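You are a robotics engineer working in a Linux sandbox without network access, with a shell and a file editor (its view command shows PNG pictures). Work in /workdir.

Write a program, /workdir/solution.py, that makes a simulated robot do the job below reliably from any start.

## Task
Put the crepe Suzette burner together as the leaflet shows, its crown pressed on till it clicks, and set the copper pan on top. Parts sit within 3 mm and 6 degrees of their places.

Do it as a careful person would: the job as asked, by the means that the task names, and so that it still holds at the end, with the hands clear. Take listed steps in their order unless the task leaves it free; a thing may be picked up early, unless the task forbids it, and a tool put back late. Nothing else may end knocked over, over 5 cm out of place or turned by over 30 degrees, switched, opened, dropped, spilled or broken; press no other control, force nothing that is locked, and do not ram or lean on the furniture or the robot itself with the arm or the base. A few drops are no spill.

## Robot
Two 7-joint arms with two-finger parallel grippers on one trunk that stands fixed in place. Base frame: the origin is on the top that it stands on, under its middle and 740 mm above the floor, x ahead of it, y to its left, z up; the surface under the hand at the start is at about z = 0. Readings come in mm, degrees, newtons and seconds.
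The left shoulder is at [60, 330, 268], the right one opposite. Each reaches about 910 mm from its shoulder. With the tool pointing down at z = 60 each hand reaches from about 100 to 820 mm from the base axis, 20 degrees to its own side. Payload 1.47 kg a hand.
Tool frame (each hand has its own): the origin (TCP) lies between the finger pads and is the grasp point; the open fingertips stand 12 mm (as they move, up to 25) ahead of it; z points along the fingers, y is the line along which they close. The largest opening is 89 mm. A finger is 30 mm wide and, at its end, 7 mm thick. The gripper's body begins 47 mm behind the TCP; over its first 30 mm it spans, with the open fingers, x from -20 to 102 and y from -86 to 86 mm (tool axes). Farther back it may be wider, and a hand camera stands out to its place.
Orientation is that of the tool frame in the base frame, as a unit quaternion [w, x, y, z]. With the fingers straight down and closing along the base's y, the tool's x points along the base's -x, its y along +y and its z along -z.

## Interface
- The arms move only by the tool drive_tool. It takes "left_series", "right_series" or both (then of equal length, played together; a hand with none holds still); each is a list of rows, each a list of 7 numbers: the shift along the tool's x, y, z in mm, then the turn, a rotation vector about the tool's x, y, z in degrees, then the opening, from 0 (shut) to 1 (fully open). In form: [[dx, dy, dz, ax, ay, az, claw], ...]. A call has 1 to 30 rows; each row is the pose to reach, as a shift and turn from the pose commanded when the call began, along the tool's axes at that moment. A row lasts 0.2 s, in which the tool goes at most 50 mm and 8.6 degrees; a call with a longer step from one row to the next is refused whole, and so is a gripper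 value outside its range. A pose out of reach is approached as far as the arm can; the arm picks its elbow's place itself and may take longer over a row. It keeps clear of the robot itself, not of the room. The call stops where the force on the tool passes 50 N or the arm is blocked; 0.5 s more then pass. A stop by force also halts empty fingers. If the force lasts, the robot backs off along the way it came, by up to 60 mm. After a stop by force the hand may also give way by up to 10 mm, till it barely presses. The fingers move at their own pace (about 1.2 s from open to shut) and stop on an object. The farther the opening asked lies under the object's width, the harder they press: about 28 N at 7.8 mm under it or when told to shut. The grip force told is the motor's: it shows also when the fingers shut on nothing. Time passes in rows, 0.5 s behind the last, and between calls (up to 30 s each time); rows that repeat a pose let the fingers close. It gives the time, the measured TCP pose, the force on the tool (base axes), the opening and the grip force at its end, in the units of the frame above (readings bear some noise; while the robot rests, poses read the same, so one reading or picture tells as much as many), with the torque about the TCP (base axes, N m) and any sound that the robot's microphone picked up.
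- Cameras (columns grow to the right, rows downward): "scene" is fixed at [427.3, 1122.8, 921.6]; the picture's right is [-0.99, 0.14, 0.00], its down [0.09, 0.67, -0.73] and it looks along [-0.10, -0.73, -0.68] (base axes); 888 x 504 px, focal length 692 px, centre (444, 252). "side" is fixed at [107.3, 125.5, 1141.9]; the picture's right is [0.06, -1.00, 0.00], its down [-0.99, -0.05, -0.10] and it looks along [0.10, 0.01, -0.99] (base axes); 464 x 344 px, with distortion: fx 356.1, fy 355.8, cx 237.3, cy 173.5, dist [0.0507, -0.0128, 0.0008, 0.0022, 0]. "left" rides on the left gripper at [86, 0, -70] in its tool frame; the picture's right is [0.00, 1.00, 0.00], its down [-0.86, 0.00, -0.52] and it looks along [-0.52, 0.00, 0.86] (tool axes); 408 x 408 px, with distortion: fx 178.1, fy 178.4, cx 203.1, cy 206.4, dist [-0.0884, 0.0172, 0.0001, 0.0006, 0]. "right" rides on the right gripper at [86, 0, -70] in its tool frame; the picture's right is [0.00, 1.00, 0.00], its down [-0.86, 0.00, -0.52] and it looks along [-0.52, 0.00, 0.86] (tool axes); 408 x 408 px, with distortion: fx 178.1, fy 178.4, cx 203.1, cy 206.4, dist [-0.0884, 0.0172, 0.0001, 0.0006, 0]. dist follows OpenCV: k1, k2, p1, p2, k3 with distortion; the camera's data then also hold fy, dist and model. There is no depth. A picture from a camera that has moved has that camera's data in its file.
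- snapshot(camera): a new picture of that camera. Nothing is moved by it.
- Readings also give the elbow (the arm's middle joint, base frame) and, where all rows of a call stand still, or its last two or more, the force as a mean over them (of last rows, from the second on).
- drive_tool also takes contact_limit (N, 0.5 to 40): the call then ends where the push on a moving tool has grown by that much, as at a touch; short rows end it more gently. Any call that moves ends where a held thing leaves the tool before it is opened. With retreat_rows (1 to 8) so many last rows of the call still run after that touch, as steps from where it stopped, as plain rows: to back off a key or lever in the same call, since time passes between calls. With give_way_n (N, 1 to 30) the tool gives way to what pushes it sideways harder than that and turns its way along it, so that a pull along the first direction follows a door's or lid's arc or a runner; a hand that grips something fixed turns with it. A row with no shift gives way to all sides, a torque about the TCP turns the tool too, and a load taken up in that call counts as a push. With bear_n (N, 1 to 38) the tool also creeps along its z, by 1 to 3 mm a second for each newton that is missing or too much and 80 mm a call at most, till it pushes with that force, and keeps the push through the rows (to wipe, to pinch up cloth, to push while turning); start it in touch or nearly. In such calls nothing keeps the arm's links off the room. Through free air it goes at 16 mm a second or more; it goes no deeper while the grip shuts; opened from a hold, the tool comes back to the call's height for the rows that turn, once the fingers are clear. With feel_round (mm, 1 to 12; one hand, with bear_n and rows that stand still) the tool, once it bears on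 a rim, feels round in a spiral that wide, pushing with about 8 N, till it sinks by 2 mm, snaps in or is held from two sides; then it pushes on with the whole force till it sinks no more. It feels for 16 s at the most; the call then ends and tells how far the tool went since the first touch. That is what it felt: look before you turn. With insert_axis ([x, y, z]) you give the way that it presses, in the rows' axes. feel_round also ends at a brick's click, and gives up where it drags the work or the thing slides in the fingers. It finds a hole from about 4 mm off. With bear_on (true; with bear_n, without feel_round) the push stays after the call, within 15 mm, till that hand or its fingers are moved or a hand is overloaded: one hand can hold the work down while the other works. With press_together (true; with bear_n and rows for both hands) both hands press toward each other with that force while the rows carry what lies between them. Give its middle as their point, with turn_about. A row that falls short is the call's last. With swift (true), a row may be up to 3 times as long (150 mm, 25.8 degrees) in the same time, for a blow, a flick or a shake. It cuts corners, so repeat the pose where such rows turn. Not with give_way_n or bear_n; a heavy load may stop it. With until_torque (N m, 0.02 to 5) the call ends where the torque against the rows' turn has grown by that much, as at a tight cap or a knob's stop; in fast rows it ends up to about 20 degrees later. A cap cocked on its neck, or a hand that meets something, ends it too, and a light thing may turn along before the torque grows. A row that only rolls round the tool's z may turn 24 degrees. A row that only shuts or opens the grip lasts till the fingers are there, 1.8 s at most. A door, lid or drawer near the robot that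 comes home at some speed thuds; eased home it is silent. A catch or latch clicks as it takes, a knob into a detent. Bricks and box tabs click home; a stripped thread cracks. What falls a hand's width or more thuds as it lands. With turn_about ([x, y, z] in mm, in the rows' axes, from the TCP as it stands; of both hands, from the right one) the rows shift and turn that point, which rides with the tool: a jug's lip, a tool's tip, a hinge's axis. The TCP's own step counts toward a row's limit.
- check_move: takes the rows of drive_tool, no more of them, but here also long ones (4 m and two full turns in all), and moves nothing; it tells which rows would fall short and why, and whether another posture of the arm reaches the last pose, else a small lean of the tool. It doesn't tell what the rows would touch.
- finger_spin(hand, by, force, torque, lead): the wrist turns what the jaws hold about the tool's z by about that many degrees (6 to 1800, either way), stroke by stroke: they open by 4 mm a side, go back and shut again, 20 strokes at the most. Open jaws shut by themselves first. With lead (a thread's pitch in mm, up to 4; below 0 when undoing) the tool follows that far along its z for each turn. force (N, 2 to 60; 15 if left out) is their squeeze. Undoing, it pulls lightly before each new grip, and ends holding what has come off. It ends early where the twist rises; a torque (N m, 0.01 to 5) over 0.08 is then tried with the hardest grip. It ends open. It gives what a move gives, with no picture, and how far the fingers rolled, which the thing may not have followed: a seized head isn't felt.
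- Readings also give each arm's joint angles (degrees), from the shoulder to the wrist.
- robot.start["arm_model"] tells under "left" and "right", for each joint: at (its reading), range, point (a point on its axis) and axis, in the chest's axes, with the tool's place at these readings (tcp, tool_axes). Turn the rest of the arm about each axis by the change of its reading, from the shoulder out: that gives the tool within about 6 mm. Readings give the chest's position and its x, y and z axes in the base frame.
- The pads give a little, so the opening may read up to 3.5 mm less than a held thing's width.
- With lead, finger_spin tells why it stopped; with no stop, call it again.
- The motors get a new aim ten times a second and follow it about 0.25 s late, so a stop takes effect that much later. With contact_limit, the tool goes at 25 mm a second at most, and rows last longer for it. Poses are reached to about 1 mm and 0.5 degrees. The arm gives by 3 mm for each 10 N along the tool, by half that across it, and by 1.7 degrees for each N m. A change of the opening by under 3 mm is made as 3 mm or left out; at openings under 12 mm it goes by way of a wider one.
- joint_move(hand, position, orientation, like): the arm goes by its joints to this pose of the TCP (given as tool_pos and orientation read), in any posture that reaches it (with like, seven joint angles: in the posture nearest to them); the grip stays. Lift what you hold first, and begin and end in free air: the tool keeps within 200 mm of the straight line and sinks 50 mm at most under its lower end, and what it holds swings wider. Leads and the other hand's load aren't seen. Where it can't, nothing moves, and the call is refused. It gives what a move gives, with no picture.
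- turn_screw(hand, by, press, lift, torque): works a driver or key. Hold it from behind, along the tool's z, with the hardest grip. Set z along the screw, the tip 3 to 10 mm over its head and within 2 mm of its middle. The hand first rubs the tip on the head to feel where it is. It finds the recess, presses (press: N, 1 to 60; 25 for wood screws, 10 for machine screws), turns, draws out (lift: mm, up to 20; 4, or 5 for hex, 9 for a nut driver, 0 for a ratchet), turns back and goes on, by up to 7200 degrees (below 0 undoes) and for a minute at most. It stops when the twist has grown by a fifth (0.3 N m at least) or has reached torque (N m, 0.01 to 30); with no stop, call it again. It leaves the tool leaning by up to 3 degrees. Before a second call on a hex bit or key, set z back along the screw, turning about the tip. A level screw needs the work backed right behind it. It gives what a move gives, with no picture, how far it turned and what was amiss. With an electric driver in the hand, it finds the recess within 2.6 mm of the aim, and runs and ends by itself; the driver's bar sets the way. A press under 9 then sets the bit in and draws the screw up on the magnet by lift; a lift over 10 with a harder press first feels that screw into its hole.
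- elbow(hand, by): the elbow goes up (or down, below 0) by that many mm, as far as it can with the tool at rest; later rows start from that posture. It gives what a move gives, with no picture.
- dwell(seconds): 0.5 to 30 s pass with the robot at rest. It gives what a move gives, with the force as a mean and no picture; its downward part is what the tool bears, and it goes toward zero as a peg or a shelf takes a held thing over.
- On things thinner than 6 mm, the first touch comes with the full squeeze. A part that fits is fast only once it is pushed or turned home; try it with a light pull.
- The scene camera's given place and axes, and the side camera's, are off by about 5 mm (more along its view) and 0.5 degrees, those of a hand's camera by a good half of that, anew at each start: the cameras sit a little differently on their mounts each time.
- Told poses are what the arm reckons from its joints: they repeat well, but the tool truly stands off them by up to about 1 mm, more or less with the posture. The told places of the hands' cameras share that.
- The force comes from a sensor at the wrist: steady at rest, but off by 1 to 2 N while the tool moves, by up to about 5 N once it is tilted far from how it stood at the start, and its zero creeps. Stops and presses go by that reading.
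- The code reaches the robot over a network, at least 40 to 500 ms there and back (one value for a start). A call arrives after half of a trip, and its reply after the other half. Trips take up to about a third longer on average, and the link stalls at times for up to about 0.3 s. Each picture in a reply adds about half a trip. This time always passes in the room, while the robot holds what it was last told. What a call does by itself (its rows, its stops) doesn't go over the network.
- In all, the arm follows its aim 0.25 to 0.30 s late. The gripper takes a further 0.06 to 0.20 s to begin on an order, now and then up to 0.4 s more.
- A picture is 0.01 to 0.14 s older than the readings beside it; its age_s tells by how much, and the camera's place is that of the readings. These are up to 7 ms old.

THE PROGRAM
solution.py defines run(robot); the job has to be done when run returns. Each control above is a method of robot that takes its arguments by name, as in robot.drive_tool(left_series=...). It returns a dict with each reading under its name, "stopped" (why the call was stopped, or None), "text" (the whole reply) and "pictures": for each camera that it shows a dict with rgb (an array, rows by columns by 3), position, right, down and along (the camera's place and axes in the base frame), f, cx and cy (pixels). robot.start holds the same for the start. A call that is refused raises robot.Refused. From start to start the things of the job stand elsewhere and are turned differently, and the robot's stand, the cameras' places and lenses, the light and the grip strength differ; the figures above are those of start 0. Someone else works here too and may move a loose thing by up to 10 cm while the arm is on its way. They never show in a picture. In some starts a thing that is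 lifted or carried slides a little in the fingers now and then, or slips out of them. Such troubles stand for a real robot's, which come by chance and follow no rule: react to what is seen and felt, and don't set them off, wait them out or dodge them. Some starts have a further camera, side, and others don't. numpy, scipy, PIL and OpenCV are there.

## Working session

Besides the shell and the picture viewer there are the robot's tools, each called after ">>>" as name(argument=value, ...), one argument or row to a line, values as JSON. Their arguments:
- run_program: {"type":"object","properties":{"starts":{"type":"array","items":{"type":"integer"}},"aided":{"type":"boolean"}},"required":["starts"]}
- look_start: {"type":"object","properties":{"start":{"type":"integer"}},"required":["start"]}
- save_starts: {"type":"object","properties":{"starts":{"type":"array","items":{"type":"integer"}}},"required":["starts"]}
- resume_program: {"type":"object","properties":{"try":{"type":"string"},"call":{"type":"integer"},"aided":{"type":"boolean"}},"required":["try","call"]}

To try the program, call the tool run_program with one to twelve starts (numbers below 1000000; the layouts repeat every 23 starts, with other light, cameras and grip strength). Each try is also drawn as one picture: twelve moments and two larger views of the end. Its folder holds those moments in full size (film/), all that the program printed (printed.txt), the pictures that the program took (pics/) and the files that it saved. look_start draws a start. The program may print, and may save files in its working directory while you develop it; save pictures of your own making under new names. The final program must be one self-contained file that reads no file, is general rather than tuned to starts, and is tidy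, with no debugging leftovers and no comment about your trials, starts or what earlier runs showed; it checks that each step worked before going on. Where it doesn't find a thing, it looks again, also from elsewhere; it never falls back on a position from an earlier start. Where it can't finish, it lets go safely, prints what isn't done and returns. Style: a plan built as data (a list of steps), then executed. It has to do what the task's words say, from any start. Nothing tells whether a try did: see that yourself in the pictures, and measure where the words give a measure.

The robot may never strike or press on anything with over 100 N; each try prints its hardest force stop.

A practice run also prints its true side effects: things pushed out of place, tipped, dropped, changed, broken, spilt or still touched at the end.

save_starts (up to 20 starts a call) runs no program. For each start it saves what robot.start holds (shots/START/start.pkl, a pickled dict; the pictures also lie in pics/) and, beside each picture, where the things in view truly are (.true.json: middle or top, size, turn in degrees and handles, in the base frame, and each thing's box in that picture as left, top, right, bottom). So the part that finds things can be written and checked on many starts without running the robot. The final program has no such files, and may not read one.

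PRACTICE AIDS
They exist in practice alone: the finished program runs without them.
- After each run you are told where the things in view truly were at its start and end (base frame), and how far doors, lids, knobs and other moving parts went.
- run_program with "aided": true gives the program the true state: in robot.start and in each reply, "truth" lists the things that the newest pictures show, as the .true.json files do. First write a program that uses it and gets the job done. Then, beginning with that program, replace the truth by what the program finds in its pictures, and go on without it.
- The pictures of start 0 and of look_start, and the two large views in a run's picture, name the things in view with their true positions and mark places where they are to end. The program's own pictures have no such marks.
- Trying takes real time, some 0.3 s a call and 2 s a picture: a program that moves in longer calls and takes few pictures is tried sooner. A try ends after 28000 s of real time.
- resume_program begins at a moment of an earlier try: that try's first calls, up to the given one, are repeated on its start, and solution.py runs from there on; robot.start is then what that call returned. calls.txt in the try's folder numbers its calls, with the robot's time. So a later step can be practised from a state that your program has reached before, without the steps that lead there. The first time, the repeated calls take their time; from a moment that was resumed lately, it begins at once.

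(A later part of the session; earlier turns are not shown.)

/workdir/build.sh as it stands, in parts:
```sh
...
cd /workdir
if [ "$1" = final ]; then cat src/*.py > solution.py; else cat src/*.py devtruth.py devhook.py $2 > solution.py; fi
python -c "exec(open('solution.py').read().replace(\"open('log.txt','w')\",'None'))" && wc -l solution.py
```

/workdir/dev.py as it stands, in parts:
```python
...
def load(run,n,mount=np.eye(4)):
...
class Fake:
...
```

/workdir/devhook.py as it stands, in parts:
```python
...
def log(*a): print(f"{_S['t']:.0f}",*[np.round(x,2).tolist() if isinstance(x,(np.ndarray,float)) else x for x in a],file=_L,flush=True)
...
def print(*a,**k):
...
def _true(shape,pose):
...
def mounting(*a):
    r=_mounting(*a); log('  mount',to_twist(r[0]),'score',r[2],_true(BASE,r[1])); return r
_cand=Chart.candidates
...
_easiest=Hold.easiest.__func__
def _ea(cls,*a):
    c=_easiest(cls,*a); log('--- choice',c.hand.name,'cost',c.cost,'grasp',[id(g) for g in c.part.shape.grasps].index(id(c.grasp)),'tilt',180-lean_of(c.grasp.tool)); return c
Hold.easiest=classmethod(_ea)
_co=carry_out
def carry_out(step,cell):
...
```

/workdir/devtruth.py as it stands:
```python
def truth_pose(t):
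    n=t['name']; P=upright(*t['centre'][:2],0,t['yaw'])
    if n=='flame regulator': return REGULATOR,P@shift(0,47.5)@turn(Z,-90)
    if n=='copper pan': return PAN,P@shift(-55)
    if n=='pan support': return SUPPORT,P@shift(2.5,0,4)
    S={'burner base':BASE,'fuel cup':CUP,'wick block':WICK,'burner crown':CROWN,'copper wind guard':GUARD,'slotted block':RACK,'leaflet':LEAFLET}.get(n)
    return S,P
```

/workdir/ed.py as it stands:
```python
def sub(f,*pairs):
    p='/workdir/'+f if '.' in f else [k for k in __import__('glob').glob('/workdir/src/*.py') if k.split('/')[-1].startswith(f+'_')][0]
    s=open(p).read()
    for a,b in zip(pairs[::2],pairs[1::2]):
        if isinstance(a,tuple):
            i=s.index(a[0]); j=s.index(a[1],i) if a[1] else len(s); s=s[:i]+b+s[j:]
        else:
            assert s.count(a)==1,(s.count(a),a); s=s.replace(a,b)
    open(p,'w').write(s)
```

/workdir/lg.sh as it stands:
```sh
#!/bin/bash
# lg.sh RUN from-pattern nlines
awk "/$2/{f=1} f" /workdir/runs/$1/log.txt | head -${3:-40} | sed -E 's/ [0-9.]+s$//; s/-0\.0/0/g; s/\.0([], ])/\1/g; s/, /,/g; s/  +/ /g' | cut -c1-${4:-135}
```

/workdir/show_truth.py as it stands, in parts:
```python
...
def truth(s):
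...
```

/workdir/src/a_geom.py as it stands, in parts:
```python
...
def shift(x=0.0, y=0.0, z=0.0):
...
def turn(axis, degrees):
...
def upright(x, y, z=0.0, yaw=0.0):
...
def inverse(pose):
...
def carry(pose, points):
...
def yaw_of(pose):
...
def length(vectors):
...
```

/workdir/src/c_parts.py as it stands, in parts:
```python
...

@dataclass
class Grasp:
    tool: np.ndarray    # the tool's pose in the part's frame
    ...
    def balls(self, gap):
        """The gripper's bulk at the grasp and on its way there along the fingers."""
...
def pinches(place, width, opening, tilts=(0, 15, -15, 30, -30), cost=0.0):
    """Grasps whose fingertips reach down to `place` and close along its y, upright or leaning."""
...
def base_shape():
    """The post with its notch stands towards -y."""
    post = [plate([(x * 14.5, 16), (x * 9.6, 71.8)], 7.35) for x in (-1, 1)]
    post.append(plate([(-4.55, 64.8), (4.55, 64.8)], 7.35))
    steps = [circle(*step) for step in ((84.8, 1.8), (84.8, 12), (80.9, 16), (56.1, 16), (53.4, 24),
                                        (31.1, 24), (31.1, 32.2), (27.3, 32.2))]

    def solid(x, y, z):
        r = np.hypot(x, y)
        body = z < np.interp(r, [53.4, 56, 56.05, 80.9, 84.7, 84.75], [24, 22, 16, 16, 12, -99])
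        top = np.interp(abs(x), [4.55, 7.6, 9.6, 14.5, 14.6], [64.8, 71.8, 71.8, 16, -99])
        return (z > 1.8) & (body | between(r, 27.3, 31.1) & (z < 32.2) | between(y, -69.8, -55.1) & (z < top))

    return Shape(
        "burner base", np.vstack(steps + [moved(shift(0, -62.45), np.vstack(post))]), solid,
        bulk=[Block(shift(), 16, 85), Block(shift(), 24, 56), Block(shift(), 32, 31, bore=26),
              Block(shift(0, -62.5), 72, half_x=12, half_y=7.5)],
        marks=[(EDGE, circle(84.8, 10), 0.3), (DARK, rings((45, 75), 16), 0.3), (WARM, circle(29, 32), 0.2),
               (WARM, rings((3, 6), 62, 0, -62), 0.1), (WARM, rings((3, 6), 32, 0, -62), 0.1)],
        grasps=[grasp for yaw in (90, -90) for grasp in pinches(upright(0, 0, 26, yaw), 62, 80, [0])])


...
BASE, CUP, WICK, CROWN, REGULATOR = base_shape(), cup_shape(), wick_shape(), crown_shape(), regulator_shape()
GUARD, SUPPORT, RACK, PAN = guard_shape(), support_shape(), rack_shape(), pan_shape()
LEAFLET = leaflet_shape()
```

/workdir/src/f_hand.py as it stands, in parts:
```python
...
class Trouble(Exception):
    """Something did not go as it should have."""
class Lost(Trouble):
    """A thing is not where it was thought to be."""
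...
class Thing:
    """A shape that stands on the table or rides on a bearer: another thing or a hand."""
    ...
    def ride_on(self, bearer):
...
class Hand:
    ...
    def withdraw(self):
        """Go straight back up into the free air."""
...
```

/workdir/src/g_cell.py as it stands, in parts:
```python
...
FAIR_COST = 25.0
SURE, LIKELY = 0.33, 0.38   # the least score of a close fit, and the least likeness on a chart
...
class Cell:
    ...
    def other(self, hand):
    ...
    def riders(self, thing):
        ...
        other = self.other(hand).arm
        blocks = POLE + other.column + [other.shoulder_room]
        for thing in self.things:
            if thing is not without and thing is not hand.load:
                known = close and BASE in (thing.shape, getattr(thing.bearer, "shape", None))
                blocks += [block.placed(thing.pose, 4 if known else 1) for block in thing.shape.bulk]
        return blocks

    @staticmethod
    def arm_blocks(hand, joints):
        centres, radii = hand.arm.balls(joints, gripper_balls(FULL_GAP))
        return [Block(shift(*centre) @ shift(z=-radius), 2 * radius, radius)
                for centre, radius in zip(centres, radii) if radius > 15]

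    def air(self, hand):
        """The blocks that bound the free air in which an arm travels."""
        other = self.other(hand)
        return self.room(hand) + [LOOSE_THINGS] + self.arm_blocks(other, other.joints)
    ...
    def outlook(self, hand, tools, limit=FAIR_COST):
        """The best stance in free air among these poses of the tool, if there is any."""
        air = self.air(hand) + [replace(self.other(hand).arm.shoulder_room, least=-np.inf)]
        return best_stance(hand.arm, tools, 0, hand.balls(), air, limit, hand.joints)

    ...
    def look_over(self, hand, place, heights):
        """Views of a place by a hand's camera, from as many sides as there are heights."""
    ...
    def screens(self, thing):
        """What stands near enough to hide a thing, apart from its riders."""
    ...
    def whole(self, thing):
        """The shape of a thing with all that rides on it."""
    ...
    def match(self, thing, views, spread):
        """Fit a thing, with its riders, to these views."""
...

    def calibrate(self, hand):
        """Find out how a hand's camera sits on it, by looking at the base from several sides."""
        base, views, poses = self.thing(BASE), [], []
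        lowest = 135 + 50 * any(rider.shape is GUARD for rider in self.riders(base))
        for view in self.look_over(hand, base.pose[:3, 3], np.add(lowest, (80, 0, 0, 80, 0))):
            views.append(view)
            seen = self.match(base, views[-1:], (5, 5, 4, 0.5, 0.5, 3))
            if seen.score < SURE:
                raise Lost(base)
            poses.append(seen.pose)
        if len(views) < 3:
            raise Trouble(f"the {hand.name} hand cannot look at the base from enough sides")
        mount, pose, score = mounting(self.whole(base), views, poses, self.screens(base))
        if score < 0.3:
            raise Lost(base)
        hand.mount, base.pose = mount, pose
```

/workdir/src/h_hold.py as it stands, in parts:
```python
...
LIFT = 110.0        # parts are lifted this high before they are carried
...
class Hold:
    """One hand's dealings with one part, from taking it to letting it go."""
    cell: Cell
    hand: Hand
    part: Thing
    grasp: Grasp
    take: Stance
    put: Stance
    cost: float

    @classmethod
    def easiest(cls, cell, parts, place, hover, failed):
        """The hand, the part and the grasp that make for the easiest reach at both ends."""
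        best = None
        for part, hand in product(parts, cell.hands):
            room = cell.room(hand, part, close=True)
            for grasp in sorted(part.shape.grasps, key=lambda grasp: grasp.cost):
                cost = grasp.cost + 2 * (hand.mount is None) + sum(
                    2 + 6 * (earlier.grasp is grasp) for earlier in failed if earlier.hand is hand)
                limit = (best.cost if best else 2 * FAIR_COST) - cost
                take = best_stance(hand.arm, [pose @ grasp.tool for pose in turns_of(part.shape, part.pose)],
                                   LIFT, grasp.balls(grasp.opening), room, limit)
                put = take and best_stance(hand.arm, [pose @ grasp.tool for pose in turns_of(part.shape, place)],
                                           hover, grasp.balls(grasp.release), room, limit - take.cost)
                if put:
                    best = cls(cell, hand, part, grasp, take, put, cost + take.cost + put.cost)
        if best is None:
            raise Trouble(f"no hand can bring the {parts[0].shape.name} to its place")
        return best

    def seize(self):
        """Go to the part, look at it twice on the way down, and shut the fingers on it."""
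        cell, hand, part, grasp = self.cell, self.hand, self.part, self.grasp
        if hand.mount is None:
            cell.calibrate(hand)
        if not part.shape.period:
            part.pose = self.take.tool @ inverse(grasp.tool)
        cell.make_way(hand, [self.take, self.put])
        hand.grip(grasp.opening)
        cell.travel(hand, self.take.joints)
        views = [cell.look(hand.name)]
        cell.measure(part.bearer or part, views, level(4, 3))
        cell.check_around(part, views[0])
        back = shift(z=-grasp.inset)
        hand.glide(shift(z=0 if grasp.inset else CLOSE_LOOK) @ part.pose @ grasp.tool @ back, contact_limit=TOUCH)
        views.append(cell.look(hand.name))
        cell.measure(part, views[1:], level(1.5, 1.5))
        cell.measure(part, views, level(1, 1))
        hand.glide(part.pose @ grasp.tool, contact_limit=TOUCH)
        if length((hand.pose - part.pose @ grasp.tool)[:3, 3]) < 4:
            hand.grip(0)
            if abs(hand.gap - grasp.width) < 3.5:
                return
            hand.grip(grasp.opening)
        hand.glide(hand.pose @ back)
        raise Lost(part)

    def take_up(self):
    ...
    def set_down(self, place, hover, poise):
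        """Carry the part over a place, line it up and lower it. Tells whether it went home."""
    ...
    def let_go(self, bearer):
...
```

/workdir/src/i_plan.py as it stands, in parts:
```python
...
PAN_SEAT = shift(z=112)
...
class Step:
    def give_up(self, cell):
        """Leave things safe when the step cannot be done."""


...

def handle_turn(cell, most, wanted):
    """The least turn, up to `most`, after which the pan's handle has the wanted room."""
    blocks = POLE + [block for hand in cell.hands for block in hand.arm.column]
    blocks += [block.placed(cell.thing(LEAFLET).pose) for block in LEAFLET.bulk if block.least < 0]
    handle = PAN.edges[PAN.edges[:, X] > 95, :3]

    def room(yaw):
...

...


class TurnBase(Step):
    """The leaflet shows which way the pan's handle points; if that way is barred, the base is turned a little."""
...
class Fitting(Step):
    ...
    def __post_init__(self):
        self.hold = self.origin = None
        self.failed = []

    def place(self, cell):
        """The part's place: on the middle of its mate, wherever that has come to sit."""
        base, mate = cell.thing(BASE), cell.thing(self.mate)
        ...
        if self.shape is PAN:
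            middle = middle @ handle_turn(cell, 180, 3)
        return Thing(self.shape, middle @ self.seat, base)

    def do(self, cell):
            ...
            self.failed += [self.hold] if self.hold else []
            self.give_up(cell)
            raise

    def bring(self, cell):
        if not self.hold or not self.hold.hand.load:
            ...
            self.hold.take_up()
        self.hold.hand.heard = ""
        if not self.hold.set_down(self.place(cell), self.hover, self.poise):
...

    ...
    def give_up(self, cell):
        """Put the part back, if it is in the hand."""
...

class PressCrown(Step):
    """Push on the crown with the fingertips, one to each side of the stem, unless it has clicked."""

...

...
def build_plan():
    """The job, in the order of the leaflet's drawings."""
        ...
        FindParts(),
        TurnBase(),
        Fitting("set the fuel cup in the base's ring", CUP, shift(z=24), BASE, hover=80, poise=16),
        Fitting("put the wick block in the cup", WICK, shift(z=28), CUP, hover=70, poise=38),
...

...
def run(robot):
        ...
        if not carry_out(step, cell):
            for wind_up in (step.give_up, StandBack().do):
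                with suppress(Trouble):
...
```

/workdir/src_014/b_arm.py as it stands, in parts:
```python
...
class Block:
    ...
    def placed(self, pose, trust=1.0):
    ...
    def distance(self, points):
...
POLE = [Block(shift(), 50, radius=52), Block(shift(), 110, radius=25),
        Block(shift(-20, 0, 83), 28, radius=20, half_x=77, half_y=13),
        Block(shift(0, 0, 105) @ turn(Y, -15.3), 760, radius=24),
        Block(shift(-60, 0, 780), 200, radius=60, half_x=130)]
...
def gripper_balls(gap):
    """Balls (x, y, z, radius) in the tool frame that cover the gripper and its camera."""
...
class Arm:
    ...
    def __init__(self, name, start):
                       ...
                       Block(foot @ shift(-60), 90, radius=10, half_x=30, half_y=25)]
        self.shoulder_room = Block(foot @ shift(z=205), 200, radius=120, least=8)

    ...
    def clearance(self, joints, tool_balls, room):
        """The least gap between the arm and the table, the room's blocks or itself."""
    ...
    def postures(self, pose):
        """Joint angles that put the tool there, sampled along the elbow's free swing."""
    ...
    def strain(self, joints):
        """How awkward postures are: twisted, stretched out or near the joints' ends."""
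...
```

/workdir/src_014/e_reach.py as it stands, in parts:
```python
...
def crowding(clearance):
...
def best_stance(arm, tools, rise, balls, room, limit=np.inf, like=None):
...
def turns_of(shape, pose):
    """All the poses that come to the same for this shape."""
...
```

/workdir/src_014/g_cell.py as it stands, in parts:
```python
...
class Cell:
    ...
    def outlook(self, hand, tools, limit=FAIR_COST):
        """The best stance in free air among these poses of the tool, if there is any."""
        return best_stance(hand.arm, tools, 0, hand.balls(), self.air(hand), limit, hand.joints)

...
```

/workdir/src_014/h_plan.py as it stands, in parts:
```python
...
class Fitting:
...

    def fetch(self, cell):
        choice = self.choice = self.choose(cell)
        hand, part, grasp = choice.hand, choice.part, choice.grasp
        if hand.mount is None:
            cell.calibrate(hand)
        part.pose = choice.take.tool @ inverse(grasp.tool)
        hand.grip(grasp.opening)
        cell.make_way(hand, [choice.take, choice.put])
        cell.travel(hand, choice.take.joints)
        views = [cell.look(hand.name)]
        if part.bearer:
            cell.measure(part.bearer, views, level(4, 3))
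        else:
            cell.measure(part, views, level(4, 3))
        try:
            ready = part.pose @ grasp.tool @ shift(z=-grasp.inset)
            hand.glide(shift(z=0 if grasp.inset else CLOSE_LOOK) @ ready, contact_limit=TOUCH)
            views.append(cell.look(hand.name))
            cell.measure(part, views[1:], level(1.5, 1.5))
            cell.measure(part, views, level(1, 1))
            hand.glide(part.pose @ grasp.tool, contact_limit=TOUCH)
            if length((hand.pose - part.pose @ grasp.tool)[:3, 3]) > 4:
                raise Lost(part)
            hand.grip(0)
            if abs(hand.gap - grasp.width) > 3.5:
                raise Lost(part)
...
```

```bash
cd /workdir; ./lg.sh 018_start3 '===== set the wind' 48 170; grep -n "left the tool" runs/018_start3/calls.txt | head
```

```text
260 ===== set the wind guard over them
260 --- choice right cost 0.39 grasp 30 tilt 0.0
264 joint l [404.1,309.6,247.4] F [0,0,0] gap 69.5 q [7,-29,2,143,-9,62,-60] dq 1.1 
266 joint l [274.8,454,343.7] F [0,0,0] gap 69.5 q [-29,-45,-1,135,-1,90,1] dq 1.3 
268 drive r [202.1,-533,342.9] F [1,0,0] gap 26 
269 joint r [454.5,-320.7,304.4] F [1,0,0] gap 26 q [2,-16,0,121,0,76,-46] dq 0.26 
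272 joint r [345.4,110.4,194.2] F [0,0,0] gap 26 q [54,12,4,108,-1,60,-92] dq 2.95 
272 fit guard v[62] s0.78 e496 d[0,-1.3,-0.1,0,0,0] err[-0.6 -0.9 z-0.1/0 y0.6 t0.0/0]
272 fit base v[62] s0.81 e853 d[0.6,0.7,0,0,-0.1,0.4] err[-2 -1.1 z0.0/0 y0.7 t0.1/0]
277 drive r [343.2,110.7,129] F [1,0,0] gap 26 
277 fit guard v[63] s0.84 e537 d[0.1,0.4,0.2,0,0,0] err[-0.5 -0.5 z0.2/0 y0.5 t0.1/0]
277 fit guard v[62,63] s0.81 e1031 d[0,-0.2,0.1,-0.1,0,0] err[-0.6 -0.6 z0.1/0 y0.5 t0.1/0]
280 drive r [344.1,110.4,83.8] F [1,0,0] gap 26 
282 drive r [344.2,110.6,83.8] F [1,1,0] gap 4.8 
282 fit guard v[64] s0.84 e471 d[0.2,-0.6,0.4,-0.1,0.1,0.5] err[-1.2 -0.6 z0.7/0 y0.1 t0.3/0]
282 fit guard v[64] s0.84 e470 d[0.2,-0.6,0.3,-0.1,0.1,0.6] err[-1.2 -0.6 z0.7/0 y0.1 t0.3/0]
282 fit guard v[64] s0.83 e471 d[0.2,-0.5,0.4,-0.1,0.1,0.5] err[-1.2 -0.5 z0.7/0 y0 t0.3/0]
282 plain 0
282 held z 0.67 off [-0.4,0.4,-0.4,0.5,-0.1,-0.1]
285 drive r [345,111.5,193.9] F [0,0,-2] gap 4.8 
285 fit guard v[65] s0.78 e500 d[0,-0.1,0.1,-0.1,0,0] err[-0.8 -0.4 z111.2/110 y0 t1.0/1]
285 fit guard v[65] s0.85 e498 d[-0.1,-0.4,0.2,-0.3,0.1,0] err[-0.9 -0.6 z111.3/110 y0 t1.2/1]
285 fit guard v[65] s0.84 e503 d[-0.2,-0.5,0.2,-0.3,0.1,-0.1] err[-1 -0.7 z111.3/110 y0 t1.2/1]
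285 plain 1
285 held z 111.33 off [-0.4,0.5,-0.3,0.9,-0.2,-0.1]
288 joint r [424.1,28,280.6] F [2,-1,0] gap 0 q [64,12,-21,94,2,80,-18] dq 10.39 STOP stopped (right hand): the held thing left the tool; the comm HEARD thud
288 PRINT set the wind guard over them: the wind guard is not where it was
292 joint r [437.9,-365.4,341.9] F [1,0,0] gap 0 q [5,-17,-11,114,1,85,-9] dq 0.3 
295 joint r [203.2,-533.8,343.1] F [1,0,0] gap 0 q [-53,-45,-1,135,-1,90,1] dq 1.6 
299 joint l [294,25.5,352.7] F [0,0,0] gap 69.5 q [28,-22,13,119,19,81,95] dq 1.11 
300 joint l [339.5,-1.8,299.6] F [0,0,0] gap 69.5 q [27,-12,14,119,19,71,95] dq 2.31 
303 joint l [104.8,74.2,329.3] F [0,0,0] gap 69.5 q [61,-52,11,142,11,82,-12] dq 0.21 
305 joint l [170.1,94.2,329.8] F [0,0,0] gap 69.5 q [59,-51,4,142,4,81,-4] dq 1.55 
306 joint l [311,263.7,330.1] F [0,0,0] gap 69.5 q [33,-52,-11,142,-10,82,11] dq 1.3 
308 joint l [284.8,461,330.3] F [0,0,0] gap 69.5 q [1,-55,-19,141,-17,84,20] dq 1.64 
310 joint l [202.1,533.6,343] F [0,0,0] gap 69.5 q [-54,-45,-1,135,0,90,0] dq 1.2 
312 joint r [302,-270.7,340.9] F [0,0,-1] gap 0 q [-2,-50,9,138,8,87,-10] dq 0.97 
314 joint r [104.8,-74,330.2] F [1,0,0] gap 0 q [48,-55,19,141,18,85,-21] dq 0.34 
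316 joint r [169.9,-94.2,330.1] F [1,0,0] gap 0 q [46,-52,12,142,11,82,-13] dq 0.6 
317 joint r [310.3,-262.9,330.3] F [1,0,0] gap 0 q [28,-52,-8,142,-7,82,8] dq 1.4 
319 joint r [284.2,-459.8,329.8] F [1,0,0] gap 0 q [-3,-54,-16,142,-15,84,17] dq 1.37 
321 joint r [201.8,-533.7,343.2] F [0,0,-1] gap 0 q [-53,-45,-1,135,-1,90,1] dq 1.6 
321 cand guard l0.55 [512.5,-15] err[-2.5 0 z0.0/-17 y150 t0.0/90]
321 fit guard v[67,68,69,70,71,72,73,74,75,76] s0.13 e1868 d[2,-3,0.2,0,0,-0.6] err[0.6 1.8 z0.2/-17 y-124.6 t0.0/90]
329 joint r [464.4,-404.6,264.8] F [1,0,0] gap 0 q [-15,-18,5,131,0,60,-2] dq 0.54 
331 joint r [493.4,-31,140.2] F [0,0,0] gap 0 q [23,9,11,127,0,29,-6] dq 0.58 
334 joint r [514.1,13.4,145.5] F [2,-2,8] gap 0 q [33,20,0,108,18,48,102] dq 2 
340 joint r [541.9,-22.3,139.9] F [0,0,0] gap 0 q [34,19,2,110,-19,44,-111] dq 2.88 
```

```bash
cd /workdir && ./lg.sh 018_start1 '===== make room' 200 140 | grep -v "plain\|held z" | awk 'NR<=40 || /PRINT|REFUSED|choice|=====/' | head -75
```

```text
24 ===== make room for the pan's handle
24 --- choice left cost 8.47 grasp 1 tilt 0.0
24 PRINT make room for the pan's handle: the left hand cannot look at the base from enough sides
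24 --- choice left cost 10.61 grasp 0 tilt 0.0
24 PRINT make room for the pan's handle: the left hand cannot look at the base from enough sides
24 --- choice right cost 14.94 grasp 0 tilt 0.0
56 joint r [220.7,-234.2,282.2] F [0,0,0] gap 88.8 q [14,-55,8,148,8,94,4] dq 0.14 
59 joint r [-2.6,-207.2,214.5] F [1,0,0] gap 88.8 q [81,-64,17,160,18,98,7] dq 1.01 
59 fit base v[13] s0.81 e798 d[-2.6,-0.3,1.3,0,-0.2,0.1] err[-1 -0.5 z1.3/0 y0 t0.2/0]
63 joint r [-15.7,-147.3,135] F [0,0,0] gap 88.8 q [101,-40,18,164,6,68,151] dq 3.55 
63 fit base v[14] s0.86 e770 d[-5.1,0,1.5,-0.4,0.2,0.3] err[-1.3 2 z1.5/0 y0.2 t0.4/0]
68 joint r [22.2,-157.9,170.1] F [0,0,0] gap 88.8 q [91,-71,10,173,11,76,13] dq 1.41 
72 joint r [30.5,-156,134.6] F [0,0,0] gap 88.8 q [84,-57,-1,174,14,70,-122] dq 0.66 
72 fit base v[15] s0.85 e808 d[-3.7,1.7,1.6,0.2,0.2,0.2] err[0.7 1.1 z1.6/0 y0.1 t0.3/0]
74 joint r [34.1,-134.3,150.4] F [0,0,0] gap 88.8 q [91,-60,5,173,7,66,-80] dq 0.46 
76 joint r [37.4,-192.6,215.2] F [0,0,0] gap 88.8 q [97,-63,11,162,1,92,-39] dq 1.14 
76 fit base v[16] s0.88 e890 d[-2.9,1.2,1.1,0.2,-0.1,0.4] err[0.4 0.2 z1.1/0 y0.3 t0.3/0]
78 joint r [46.2,-176.1,149.4] F [0,0,0] gap 88.8 q [96,-63,12,173,1,78,-39] dq 0.4 
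81 joint r [9.6,-138.1,135.4] F [0,0,0] gap 88.8 q [112,-39,-14,164,-3,68,-156] dq 0.65 
81 fit base v[17] s0.84 e804 d[-4.8,1.5,1.6,0,0.5,-0.2] err[0.2 2.1 z1.6/0 y-0.3 t0.5/0]
81 mount [1.06,0.33,0.5,0.45,-0.14,-0.19] score 0.8 err[-0.6 1 z0.8/0 y0.1 t0.1/0]
83 drive r [9.5,-138.3,135.4] F [0,0,0] gap 80 
86 joint r [33.6,-123.5,175.9] F [0,0,0] gap 80 q [69,-53,0,168,26,75,-158] dq 1.27 
88 joint r [393.5,-201.9,281.2] F [0,0,0] gap 80 q [23,-50,-17,164,45,36,-121] dq 1.22 
90 joint r [432.8,-469,311.3] F [0,0,0] gap 80 q [-1,-50,-25,163,55,16,-102] dq 1.22 
91 joint r [251.1,-704.7,304.8] F [0,0,0] gap 80 q [-25,-48,-33,161,67,-3,-86] dq 0.79 
94 joint r [-92.6,-708.3,272.3] F [1,0,-1] gap 80 q [-59,-51,-38,160,86,-21,-70] dq 1.56 
96 joint r [-277.5,-457.5,215.8] F [0,0,0] gap 80 q [-95,-53,-42,160,101,-37,-50] dq 0.68 
97 joint r [-191.8,-212.2,167.3] F [0,0,0] gap 80 q [-129,-56,-47,159,119,-55,-33] dq 0.72 
99 joint r [4.8,-165.6,156.4] F [0,0,0] gap 80 q [-164,-58,-51,158,136,-73,-15] dq 0.77 
99 fit base v[18] s0.87 e846 d[0.3,0.4,0.2,0,0,0.1] err[-0.2 0.8 z0.2/0 y0.2 t0.0/0]
103 drive r [5.2,-161.7,91.7] F [0,0,0] gap 80 
103 fit base v[19] s0.88 e929 d[0,-0.2,0.7,0,0,0] err[-0.4 0.8 z0.7/0 y0.2 t0.0/0]
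103 fit base v[18,19] s0.87 e1751 d[0,0.1,0.6,0,0,-0.1] err[-0.3 0.8 z0.6/0 y0.1 t0.0/0]
106 drive r [5.6,-162,46.5] F [0,0,0] gap 80 
108 drive r [5.6,-161.7,46.6] F [2,2,0] gap 62 
110 drive r [4.8,-161.7,45.5] F [0,3,0] gap 62 
112 drive r [5.7,-162.1,45.3] F [0,0,0] gap 73.6 
114 drive r [5.4,-162.3,157.1] F [0,0,0] gap 73.6 
114 fit base v[20] s0.79 e854 d[0.3,0.4,0.5,0,-0.1,0.2] err[-0.3 0.6 z0.5/0 y-23.3 t0.1/0]
114 ===== set the fuel cup in the base's ring
114 --- choice right cost 3.3 grasp 3 tilt 30.0
168 ===== put the wick block in the cup
168 --- choice right cost 6.68 grasp 3 tilt 30.0
177 PRINT put the wick block in the cup: there is no way through for the right arm
177 --- choice right cost 8.68 grasp 1 tilt 15.0
182 PRINT put the wick block in the cup: there is no way through for the right arm
182 --- choice left cost 9.43 grasp 3 tilt 30.0
193 PRINT put the wick block in the cup: the left hand cannot look at the base from enough sides
193 --- choice right cost 12.49 grasp 2 tilt 15.0
229 REFUSED joint_move right [96,13,-6,114,17,44,-57] it found no way there; nothing moved
230 REFUSED joint_move right [96,13,-6,114,17,44,-57] it found no way there; nothing moved
232 REFUSED joint_move right [96,13,-6,114,17,44,-57] it found no way there; nothing moved
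232 PRINT put the wick block in the cup: the right arm cannot go on: it found no way there; nothing moved
232 --- choice left cost 14.41 grasp 1 tilt 15.0
232 PRINT put the wick block in the cup: there is no way through for the right arm
232 --- choice right cost 14.57 grasp 4 tilt 30.0
239 PRINT put the wick block in the cup: there is no way through for the right arm
239 --- choice left cost 19.43 grasp 3 tilt 30.0
239 PRINT put the wick block in the cup: there is no way through for the right arm
239 PRINT Not done: put the wick block in the cup; set the crown over the stem; press the crown on till it clicks; lay the regulator on the 
```

View /workdir/runs/018_start1/film.png

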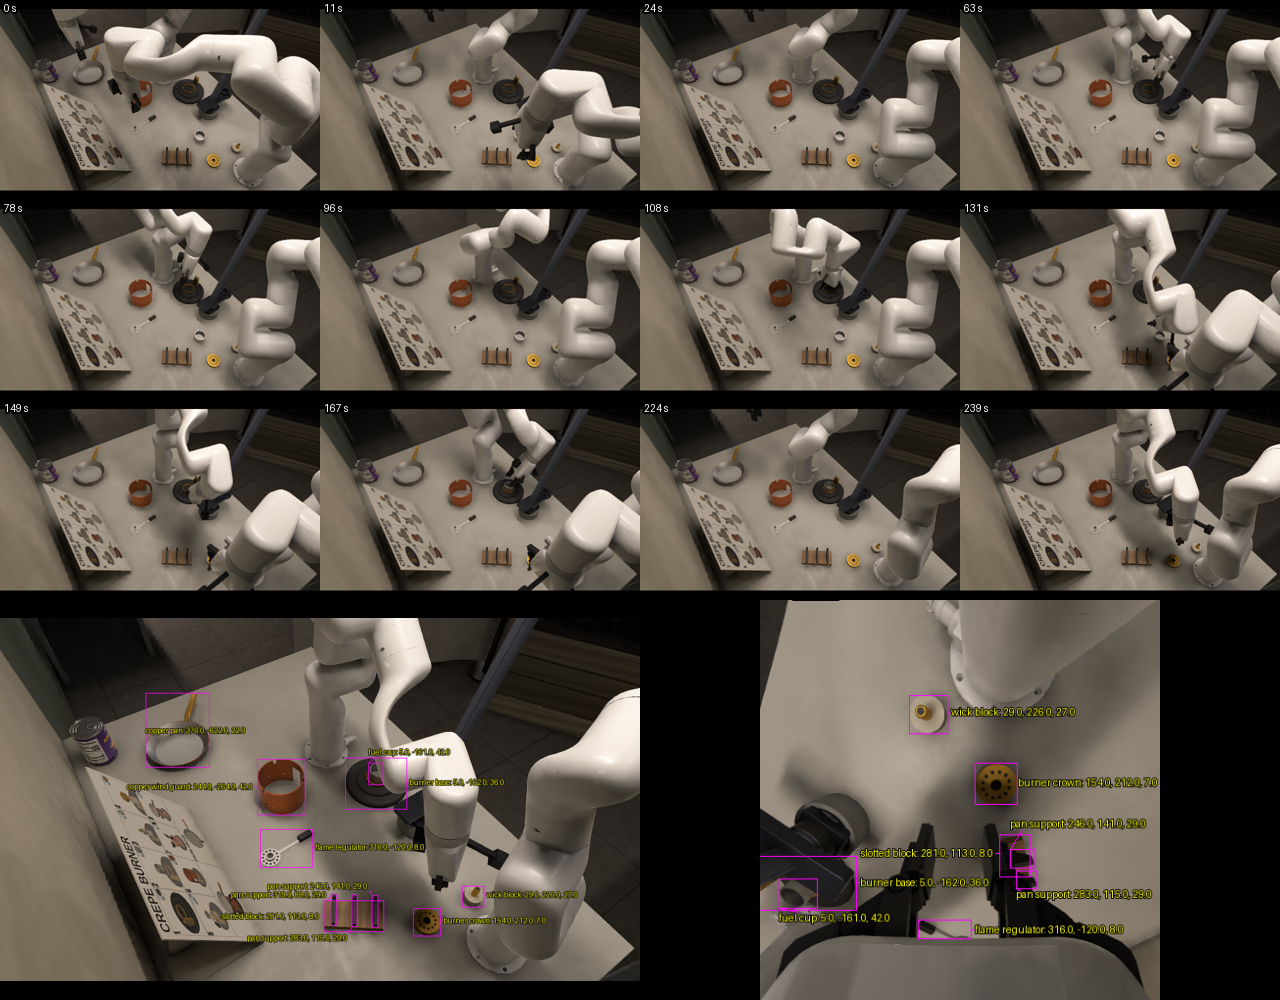

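```bash
cd /workdir && grep -n "" runs/018_start1/calls.txt | sed -n 38,46p | cut -c1-260; ./lg.sh 018_start1 '===== put the wick' 60 120 | grep -v "fit\|plain" | tail -42 | head -30; python - <<'E'
from dev import *
def gap(qr,ql,g=89):
    a,ra=ARMS['right'].balls(np.array(qr,float),gripper_balls(g)); b,rb=ARMS['left'].balls(np.array(ql,float),gripper_balls(89))
    D=length(a[:,None]-b)-ra[:,None]-rb; i,j=np.unravel_index(D.argmin(),D.shape)
    col=min((k.distance(a)-ra).min() for k in ARMS['left'].column); pole=min((k.distance(a)-ra).min() for k in POLE)
    return round(D.min()),i,j,a[i].round(),'col',round(col),'pole',round(pole),'room',round((ARMS['left'].shoulder_room.distance(a)-ra).min())
L=[-54,-45,-1,135,-1,90,1]
for q in ([73,15,1,107,17,59,85],[72,14,0,105,16,61,71],[73,14,-5,103,16,64,58],[58,19,17,100,-6,62,-123],[96,13,-6,114,17,44,-57]): print(q,gap(q,L))
E
```

```text
38:38 93.5 s joint_move
39:39 95.8 s joint_move
40:40 97.4 s joint_move
41:41 99.0 s joint_move
42:42 99.1 s snapshot
43:43 102.9 s drive_tool
44:44 103.0 s snapshot
45:45 106.2 s drive_tool
46:46 108.4 s drive_tool
168 ===== put the wick block in the cup
168 --- choice right cost 6.68 grasp 3 tilt 30.0
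172 joint l [247.2,575,359.2] F [0,0,0] gap 88.8 q [-52,-32,0,125,0,88,0] dq 0.25 
175 joint l [-36.4,690.3,361.8] F [0,0,0] gap 88.8 q [-107,-20,2,115,1,85,-1] dq 2.2 
177 drive r [1.8,-159.8,178.4] F [0,0,0] gap 34.1 
177 PRINT put the wick block in the cup: there is no way through for the right arm
177 --- choice right cost 8.68 grasp 1 tilt 15.0
182 drive r [1.8,-159.8,178.4] F [0,0,0] gap 34.1 
182 PRINT put the wick block in the cup: there is no way through for the right arm
182 --- choice left cost 9.43 grasp 3 tilt 30.0
188 joint r [23.1,-184.5,214.1] F [0,0,0] gap 34.1 q [115,-45,11,156,-9,94,-29] dq 0.3 
191 joint r [238.1,-234.5,269.7] F [0,0,0] gap 34.1 q [30,-45,6,146,-4,92,-15] dq 0.4 
193 joint r [202.2,-533.6,342.8] F [0,0,0] gap 34.1 q [-54,-45,-1,135,-1,90,1] dq 1.5 
193 PRINT put the wick block in the cup: the left hand cannot look at the base from enough sides
193 --- choice right cost 12.49 grasp 2 tilt 15.0
224 drive r [202.5,-533.3,342.8] F [0,0,0] gap 34.1 
227 joint r [259,-368.3,168.2] F [0,0,0] gap 34.1 q [16,-18,-10,147,-15,88,-65] dq 0.85 
229 joint r [308.6,-52.2,157] F [0,0,0] gap 34.1 q [53,-3,-5,131,1,66,-61] dq 3.32 
229 REFUSED joint_move right [96,13,-6,114,17,44,-57] it found no way there; nothing moved
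230 joint r [206.7,112.3,161.3] F [0,0,0] gap 34.1 q [71,5,-2,122,9,55,-58] dq 3.81 
230 REFUSED joint_move right [96,13,-6,114,17,44,-57] it found no way there; nothing moved
232 joint r [125.7,176.1,166.2] F [0,0,0] gap 34.1 q [82,9,-2,118,12,49,-57] dq 2.01 
232 REFUSED joint_move right [96,13,-6,114,17,44,-57] it found no way there; nothing moved
232 PRINT put the wick block in the cup: the right arm cannot go on: it found no way there; nothing moved
232 --- choice left cost 14.41 grasp 1 tilt 15.0
232 PRINT put the wick block in the cup: there is no way through for the right arm
232 --- choice right cost 14.57 grasp 4 tilt 30.0
239 drive r [125.9,177.3,166.1] F [0,0,0] gap 34.1 
239 PRINT put the wick block in the cup: there is no way through for the right arm
239 --- choice left cost 19.43 grasp 3 tilt 30.0
[73, 15, 1, 107, 17, 59, 85] (16, np.int64(54), np.int64(1), array([150., 202., 298.]), 'col', 77, 'pole', 150, 'room', 10)
[72, 14, 0, 105, 16, 61, 71] (19, np.int64(46), np.int64(0), array([199., 262., 252.]), 'col', 84, 'pole', 169, 'room', 16)
[73, 14, -5, 103, 16, 64, 58] (40, np.int64(46), np.int64(0), array([220., 253., 265.]), 'col', 107, 'pole', 178, 'room', 39)
[58, 19, 17, 100, -6, 62, -123] (21, np.int64(29), np.int64(0), array([200., 266., 237.]), 'col', 82, 'pole', 193, 'room', 14)
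[96, 13, -6, 114, 17, 44, -57] (-43, np.int64(33), np.int64(1), array([ 88., 231., 319.]), 'col', -2, 'pole', 84, 'room', -56)
```

```bash
cd /workdir && python - <<'E'
from ed import sub
sub('c',''',
        grasps=[grasp for yaw in (90, -90) for grasp in pinches(upright(0, 0, 26, yaw), 62, 80, [0])])''',')')
sub('b','200, radius=120, least=8)','200, radius=120)')
sub('g','''        air = self.air(hand) + [replace(self.other(hand).arm.shoulder_room, least=-np.inf)]
        return best_stance(hand.arm, tools, 0, hand.balls(), air, limit, hand.joints)''',
'''        return best_stance(hand.arm, tools, 0, hand.balls(), self.air(hand), limit, hand.joints)''',
('    def calibrate(self',None),'''    def calibrate(self, hand):
        """Find out how a hand's camera sits on it, by looking at one thing from several sides."""
        def awkwardness(thing):
            distance = length(thing.pose[:2, 3] - hand.arm.shoulder[:2])
            return abs(distance - 340) - 130 * (thing.shape is BASE)

        standing = [thing for thing in self.things if thing.shape in (BASE, GUARD, RACK, CROWN, REGULATOR)]
        for thing in sorted((thing for thing in standing if not thing.bearer), key=awkwardness):
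            views, poses = [], []
            lowest = 135 + 50 * any(rider.shape is GUARD for rider in self.riders(thing))
            for view in self.look_over(hand, thing.pose[:3, 3], np.add(lowest, (80, 0, 0, 80, 0))):
                seen = self.match(thing, [view], (5, 5, 4, 0.5, 0.5, 3))
                if seen.score < SURE:
                    raise Lost(thing)
                views.append(view)
                poses.append(seen.pose)
            if len(views) > 3:
                mount, pose, score = mounting(self.whole(thing), views, poses, self.screens(thing))
                if score < SURE:
                    raise Lost(thing)
                hand.mount, thing.pose = mount, pose
                return
        raise Trouble(f"the {hand.name} hand cannot look at anything from enough sides")
''',
'''    @staticmethod
    def arm_blocks''','''    def free_places(self, part):
        """Poses in which a part may be set aside on the table, where both hands reach it."""
        blocks = self.room(self.hands[0], part) + self.hands[0].arm.column
        spots = np.array([(x, y, 10) for x in range(200, 561, 30) for y in range(-300, 301, 30)])
        gaps = np.min([block.distance(spots) for block in blocks], 0)
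        merits = np.minimum(gaps, 120) - 0.15 * length(spots - (320, 0, 10))
        poses = [upright(*spots[index, :2], 0, yaw) for index in np.argsort(-merits)[:9:3] for yaw in range(0, 360, 30)]
        return [pose for pose in poses
                if min(block.distance(carry(pose, part.shape.edges[::5, :3])).min() for block in blocks) > 15]

    @staticmethod
    def arm_blocks''')
sub('h',('    @classmethod','    def seize'),'''    @classmethod
    def easiest(cls, cell, parts, places, hover, failed):
        """The hand, part and grasp that make for the easiest reach at both ends, if there are any."""
        best = None
        for part, hand in product(parts, cell.hands):
            room = cell.room(hand, part, close=True)
            for grasp in sorted(part.shape.grasps, key=lambda grasp: grasp.cost):
                cost = grasp.cost + 2 * (hand.mount is None) + sum(
                    5 + 5 * (earlier.grasp is grasp) for earlier in failed if earlier.hand is hand)
                limit = (best.cost if best else FAIR_COST) - cost
                take = best_stance(hand.arm, [pose @ grasp.tool for pose in turns_of(part.shape, part.pose)],
                                   LIFT, grasp.balls(grasp.opening), room, limit)
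                put = take and best_stance(hand.arm, [pose @ grasp.tool for pose in places],
                                           hover, grasp.balls(grasp.release), room, limit - take.cost)
                if put:
                    best = cls(cell, hand, part, grasp, take, put, cost + take.cost + put.cost)
        return best

''')
sub('e','''    best = None
    for tool in tools:''','''    best = None
    for tool in tools if limit > 0 else ():''')
sub('i',('def handle_turn(','@dataclass\nclass Fitting'),'''def handle_turn(cell):
    """The least turn from the leaflet's direction that leaves room for the pan's handle."""
    blocks = POLE + [block for hand in cell.hands for block in hand.arm.column]
    blocks += [block.placed(cell.thing(LEAFLET).pose) for block in LEAFLET.bulk if block.least < 0]
    handle = PAN.edges[PAN.edges[:, X] > 95, :3]

    def room(yaw):
        points = carry(cell.thing(BASE).pose @ turn(Z, yaw) @ PAN_SEAT, handle)
        return min(4, *(block.distance(points).min() for block in blocks))

    return turn(Z, max(sorted(range(-180, 180, 2), key=abs), key=room))


''',
'handle_turn(cell, 180, 3)','handle_turn(cell)',
'        TurnBase(),\n','',
('    def bring(self','        self.hold.hand.heard = ""'),'''    def fetch(self, cell):
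        """Take the part up. If no hand can bring it to its place in one go, it is first set aside."""
        for _ in range(3):
            parts = [self.hold.part] if self.hold else [
                thing for thing in cell.things if thing.shape is self.shape and not thing.fitted]
            direct = Hold.easiest(cell, parts, turns_of(self.shape, self.place(cell).pose), self.hover, self.failed)
            hold = direct or Hold.easiest(cell, parts, cell.free_places(parts[0]), LIFT, self.failed)
            if not hold:
                break
            self.hold = hold
            if not direct:
                self.aside = Thing(self.shape, hold.put.tool @ inverse(hold.grasp.tool))
            elif hold.part.bearer is not cell.thing(BASE):
                self.aside = Thing(self.shape, hold.part.pose, hold.part.bearer)
            hold.take_up()
            if direct:
                return
            self.put_aside(cell)
            self.failed = []
        raise Trouble(f"no hand can bring the {self.shape.name} to its place")

    def bring(self, cell):
        if not self.hold or not self.hold.hand.load:
            self.fetch(cell)
''',
'self.hold = self.origin = None','self.hold = self.aside = None',
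'            self.give_up(cell)\n            raise','            self.put_aside(cell)\n            raise',
('    def give_up(self, cell):\n        """Put the','class PressCrown'),'''    def put_aside(self, cell):
        if self.hold and self.hold.hand.load:
            self.hold.set_down(self.aside, LIFT, 25)
            self.hold.let_go(self.aside.bearer)
            self.hold.hand.withdraw()


''',
'''    def give_up(self, cell):
        """Leave things safe when the step cannot be done."""''','''    def put_aside(self, cell):
        """Set down safely whatever the step has in hand."""''',
'step.give_up','step.put_aside')
sub('devhook.py',"c=_easiest(cls,*a); log(","c=_easiest(cls,*a)\n    if not c: log('--- no choice'); return c\n    log(","_true(BASE,r[1])","_true(a[0],r[1])")
E
cat > feas.py <<'E'
from dev import *
for s in range(int(sys.argv[1]),23,2):
    Fake.start=pickle.load(open(f'shots/{s}/start.pkl','rb')); c=Cell(Fake); t0=time.time(); o=[]
    for t in truth(s):
        S,P=truth_pose(t)
        if S: c.things.append(Thing(S,P))
    for h in c.hands: h.mount=np.eye(4)
    if not any(t.shape is LEAFLET for t in c.things): print(s,'no leaflet'); continue
    for st in build_plan():
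        if not isinstance(st,Fitting): continue
        parts=[t for t in c.things if t.shape is st.shape and not t.fitted]; n=st.shape.name.split()[-1][:3]
        if not parts: o.append(n+'?'); continue
        try: pl=st.place(c)
        except StopIteration: continue
        h=Hold.easiest(c,parts,turns_of(st.shape,pl.pose),st.hover,[]); w=''
        if not h:
            h=Hold.easiest(c,parts,c.free_places(parts[0]),LIFT,[])
            if h:
                w=f'{h.hand.name[0]}{h.cost:.0f}>'; h.part.pose=h.put.tool@inverse(h.grasp.tool); parts=[h.part]; h=Hold.easiest(c,parts,turns_of(st.shape,pl.pose),st.hover,[])
        o.append(f'{n} {w}'+(f'{h.hand.name[0]}{h.cost:.0f}' if h else 'XXX')); p=h.part if h else parts[0]; p.ride_on(c.thing(BASE)); p.pose=pl.pose; p.fitted=True
    print(s,' '.join(o),f'{time.time()-t0:.0f}s',flush=True)
E
(python feas.py 0 > o0.txt 2>&1 &  python feas.py 1 > o1.txt 2>&1; wait); cat o0.txt o1.txt | sort -n
```

```text
0 cup l3 blo l2 cro r2 reg r0 gua r1 sup l5 sup l3 sup l5 pan r4 2s
1 cup r3 blo l7 cro r4 reg l1 gua l0 sup l5 sup r5 sup r3 pan r5 4s
2 cup l4 blo l2 cro l0 reg l7 gua l0 sup l2 sup l3 sup l0 pan l4 1s
3 cup r0 blo l2 cro l3 reg r6 gua r0 sup l3 sup l4 sup l2 pan l6 2s
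4 cup l2 blo l2 cro l2 reg l6 gua l0 sup l3 sup r6 sup r7 pan r4 3s
5 cup l0 blo l2 cro l0 reg l5 gua r4 sup r2 sup r4 sup l2 pan r3 2s
6 cup r1 blo r1 cro r4 reg r2 gua r0 sup r2 sup l13 sup XXX pan l3 3s
7 cup l0 blo l1 cro l0 reg l6 gua l0 sup l2 sup l2 sup l2 pan l1 1s
8 cup l3 blo l1 cro r1 reg l2 gua l0 sup l2 sup r2 sup r3 pan r3 2s
9 cup r3 blo r1 cro l5 reg r0 gua l3 sup r2 sup r2 sup r2 pan r3 3s
10 cup r0 blo l1 cro l1 reg l0 gua l0 sup l2 sup l3 sup r4 pan r1 1s
11 cup r0 blo l3 cro l0 reg r5 gua r0 sup r2 sup l2 sup l3 pan l3 1s
12 cup r0 blo l2 cro l1 reg l7 gua r0 sup l4 sup l4 sup l1 pan r5 2s
13 cup l3 blo l1 cro l4 reg l0 gua l0 sup r4 sup l6 sup l4 pan r3 2s
14 cup l1 blo l2 cro r0 reg r1 gua l0 sup l4 sup l4 sup r6 pan l7 2s
15 cup l1 blo r2 cro l0 reg l0 gua r3 sup l3 sup l3 sup l4 pan r2 2s
16 cup l1 blo l4 cro r0 reg l2 gua l0 sup l2 sup l2 sup l3 pan r2 1s
17 cup r3 blo l2 cro l3 reg r2 gua l0 sup l2 sup l3 sup l2 pan l7 2s
18 cup l0 blo l1 cro l0 reg l4 gua r0 sup l2 sup l3 sup l6 pan r5 1s
19 cup l4 blo r2 cro l3 reg r3 gua r0 sup r2 sup l4 sup r3 pan r6 2s
20 cup l4 blo l3 cro l0 reg r1 gua r0 sup r2 sup r2 sup l2 pan r6 2s
21 cup l2 blo l1 cro l0 reg r2 gua l0 sup l3 sup l4 sup l4 pan l6 1s
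22 cup l1 blo r1 cro l1 reg r0 gua r0 sup r2 sup l2 sup l3 pan r4 1s
```

```bash
cd /workdir && python - <<'E'
from dev import *
import dev
s=6
Fake.start=pickle.load(open(f'shots/{s}/start.pkl','rb')); c=Cell(Fake)
for t in truth(s):
    S,P=truth_pose(t)
    if S: c.things.append(Thing(S,P)); print(S.name,P[:2,3],round(yaw_of(P)))
sups=[t for t in c.things if t.shape is SUPPORT]
c.things=[t for t in c.things if t.shape in (BASE,RACK,PAN,LEAFLET)]
for p in sups:
    o=[]
    for h in c.hands:
        room=c.room(h,p,True)
        o.append([ (lambda k: round(k.cost+g.cost) if k else None)(best_stance(h.arm,[p.pose@g.tool],LIFT,g.balls(g.opening),room)) for g in SUPPORT.grasps])
    print(p.pose[:2,3],o)
print(len(c.free_places(sups[0])))
E
```

```text
burner base [401. -54.] 85
fuel cup [110.  71.] -102
wick block [229.  90.] 136
flame regulator [309.54 138.12] 12
wind guard [510. 167.] 88
pan support [ 30.05 153.57] -35
pan support [ 56.05 190.57] -35
pan support [ 82.05 227.57] -35
copper pan [724.49  64.99] -101
burner crown [  36. -209.] -106
leaflet [394. 359.] 4
slotted block [ 55. 191.] -35
[ 30.05 153.57] [[9, None, None, None, None, None, 14, None, None, None, None, 16, None, None, None, None, None, 19, None, None], [2, None, None, None, None, None, None, None, 7, None, None, None, None, None, None, None, None, None, None, None]]
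[ 56.05 190.57] [[None, None, None, None, 12, None, None, None, None, None, None, None, None, None, None, None, None, None, None, 15], [None, None, None, None, None, None, None, None, None, None, None, None, None, None, None, None, None, None, None, None]]
[ 82.05 227.57] [[None, None, None, None, None, None, None, None, None, None, None, None, None, None, None, None, None, None, None, None], [None, None, None, None, None, None, None, None, None, None, None, None, None, None, None, None, None, None, None, None]]
36
```

```bash
cd /workdir && cat > t8.py <<'E'
from dev import *
s=6
Fake.start=pickle.load(open(f'shots/{s}/start.pkl','rb')); c=Cell(Fake)
for t in truth(s):
    S,P=truth_pose(t)
    if S: c.things.append(Thing(S,P))
p=[t for t in c.things if t.shape is SUPPORT][2]
c.things=[t for t in c.things if t.shape in (BASE,RACK,PAN,LEAFLET)]
for h in c.hands:
  room=c.room(h,p,True)
  for nm,pl in (('tip',upright(21,0,24,180)),('tip0',upright(21,0,30,0)),('in',upright(-22,0,25,0)),('mid0',upright(0,0,33,0)),('mid180',upright(0,0,33,180))):
    o=[]
    for tilt in (0,30,45,60,-30,-45,-60):
        g=pinches(pl,8,22,[tilt])[0]; r=[]
        for z in (0,50,110):
            Q=h.arm.postures(shift(z=z)@p.pose@g.tool)
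            if not len(Q): r.append('-'); continue
            cl=h.arm.clearance(Q,g.balls(22),room); k=(h.arm.strain(Q)+crowding(cl)); r.append(f'{k.min():.0f}' if np.isfinite(k.min()) else f'c{cl.max():.0f}')
        o.append(f'{tilt}:'+'/'.join(r))
    print(h.name,nm,*o)
E
python t8.py
```

```text
left tip 0:c-8/c-8/c-8 30:-/c-72/c-43 45:c-43/c-43/c-43 60:c-47/c-47/c-47 -30:7/9/14 -45:5/6/8 -60:4/6/7
left tip0 0:c-1/c2/c2 30:5/3/13 45:0/1/1 60:c-6/1/0 -30:-/c-63/c-38 -45:c-43/c-43/c-43 -60:c-47/c-47/c-47
left in 0:c-22/c-22/c-22 30:11/13/15 45:4/5/13 60:c-11/2/2 -30:c-47/c-47/c-47 -45:c-48/c-48/c-48 -60:c-44/c-44/c-44
left mid0 0:c-6/c-4/c-4 30:8/11/13 45:1/1/5 60:c-3/0/1 -30:c-48/c-48/c-41 -45:c-47/c-47/c-47 -60:c-47/c-47/c-47
left mid180 0:c-6/c-5/c-5 30:c-48/c-48/c-41 45:c-47/c-47/c-47 60:c-47/c-47/c-47 -30:c1/c1/c1 -45:6/7/8 -60:3/5/8
right tip 0:c-51/c-51/c-62 30:c-94/c-96/c-106 45:c-59/c-77/c-93 60:c-42/c-50/c-78 -30:5/c-44/c-50 -45:c-0/c-24/c-24 -60:3/5/5
right tip0 0:c-51/c-51/c-50 30:2/c-9/c-14 45:1/2/c-2 60:c-6/1/3 -30:c-94/c-96/c-106 -45:c-59/c-77/c-93 -60:c-42/c-50/c-78
right in 0:c-82/c-82/c-85 30:c-11/c-35/c-49 45:2/c-16/c-32 60:c-11/4/c-15 -30:c-80/c-91/c-100 -45:c-45/c-65/c-79 -60:-/-/-
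right mid0 0:c-67/c-67/c-67 30:c0/c-26/c-28 45:1/c-3/c-15 60:c-3/1/c-3 -30:c-88/c-96/c-110 -45:c-55/c-73/c-89 -60:-/-/-
right mid180 0:c-67/c-67/c-68 30:c-88/c-96/c-110 45:c-55/c-73/c-89 60:-/-/- -30:c-3/c-53/c-62 -45:c-9/c-40/c-40 -60:c-1/c-9/c-9
```

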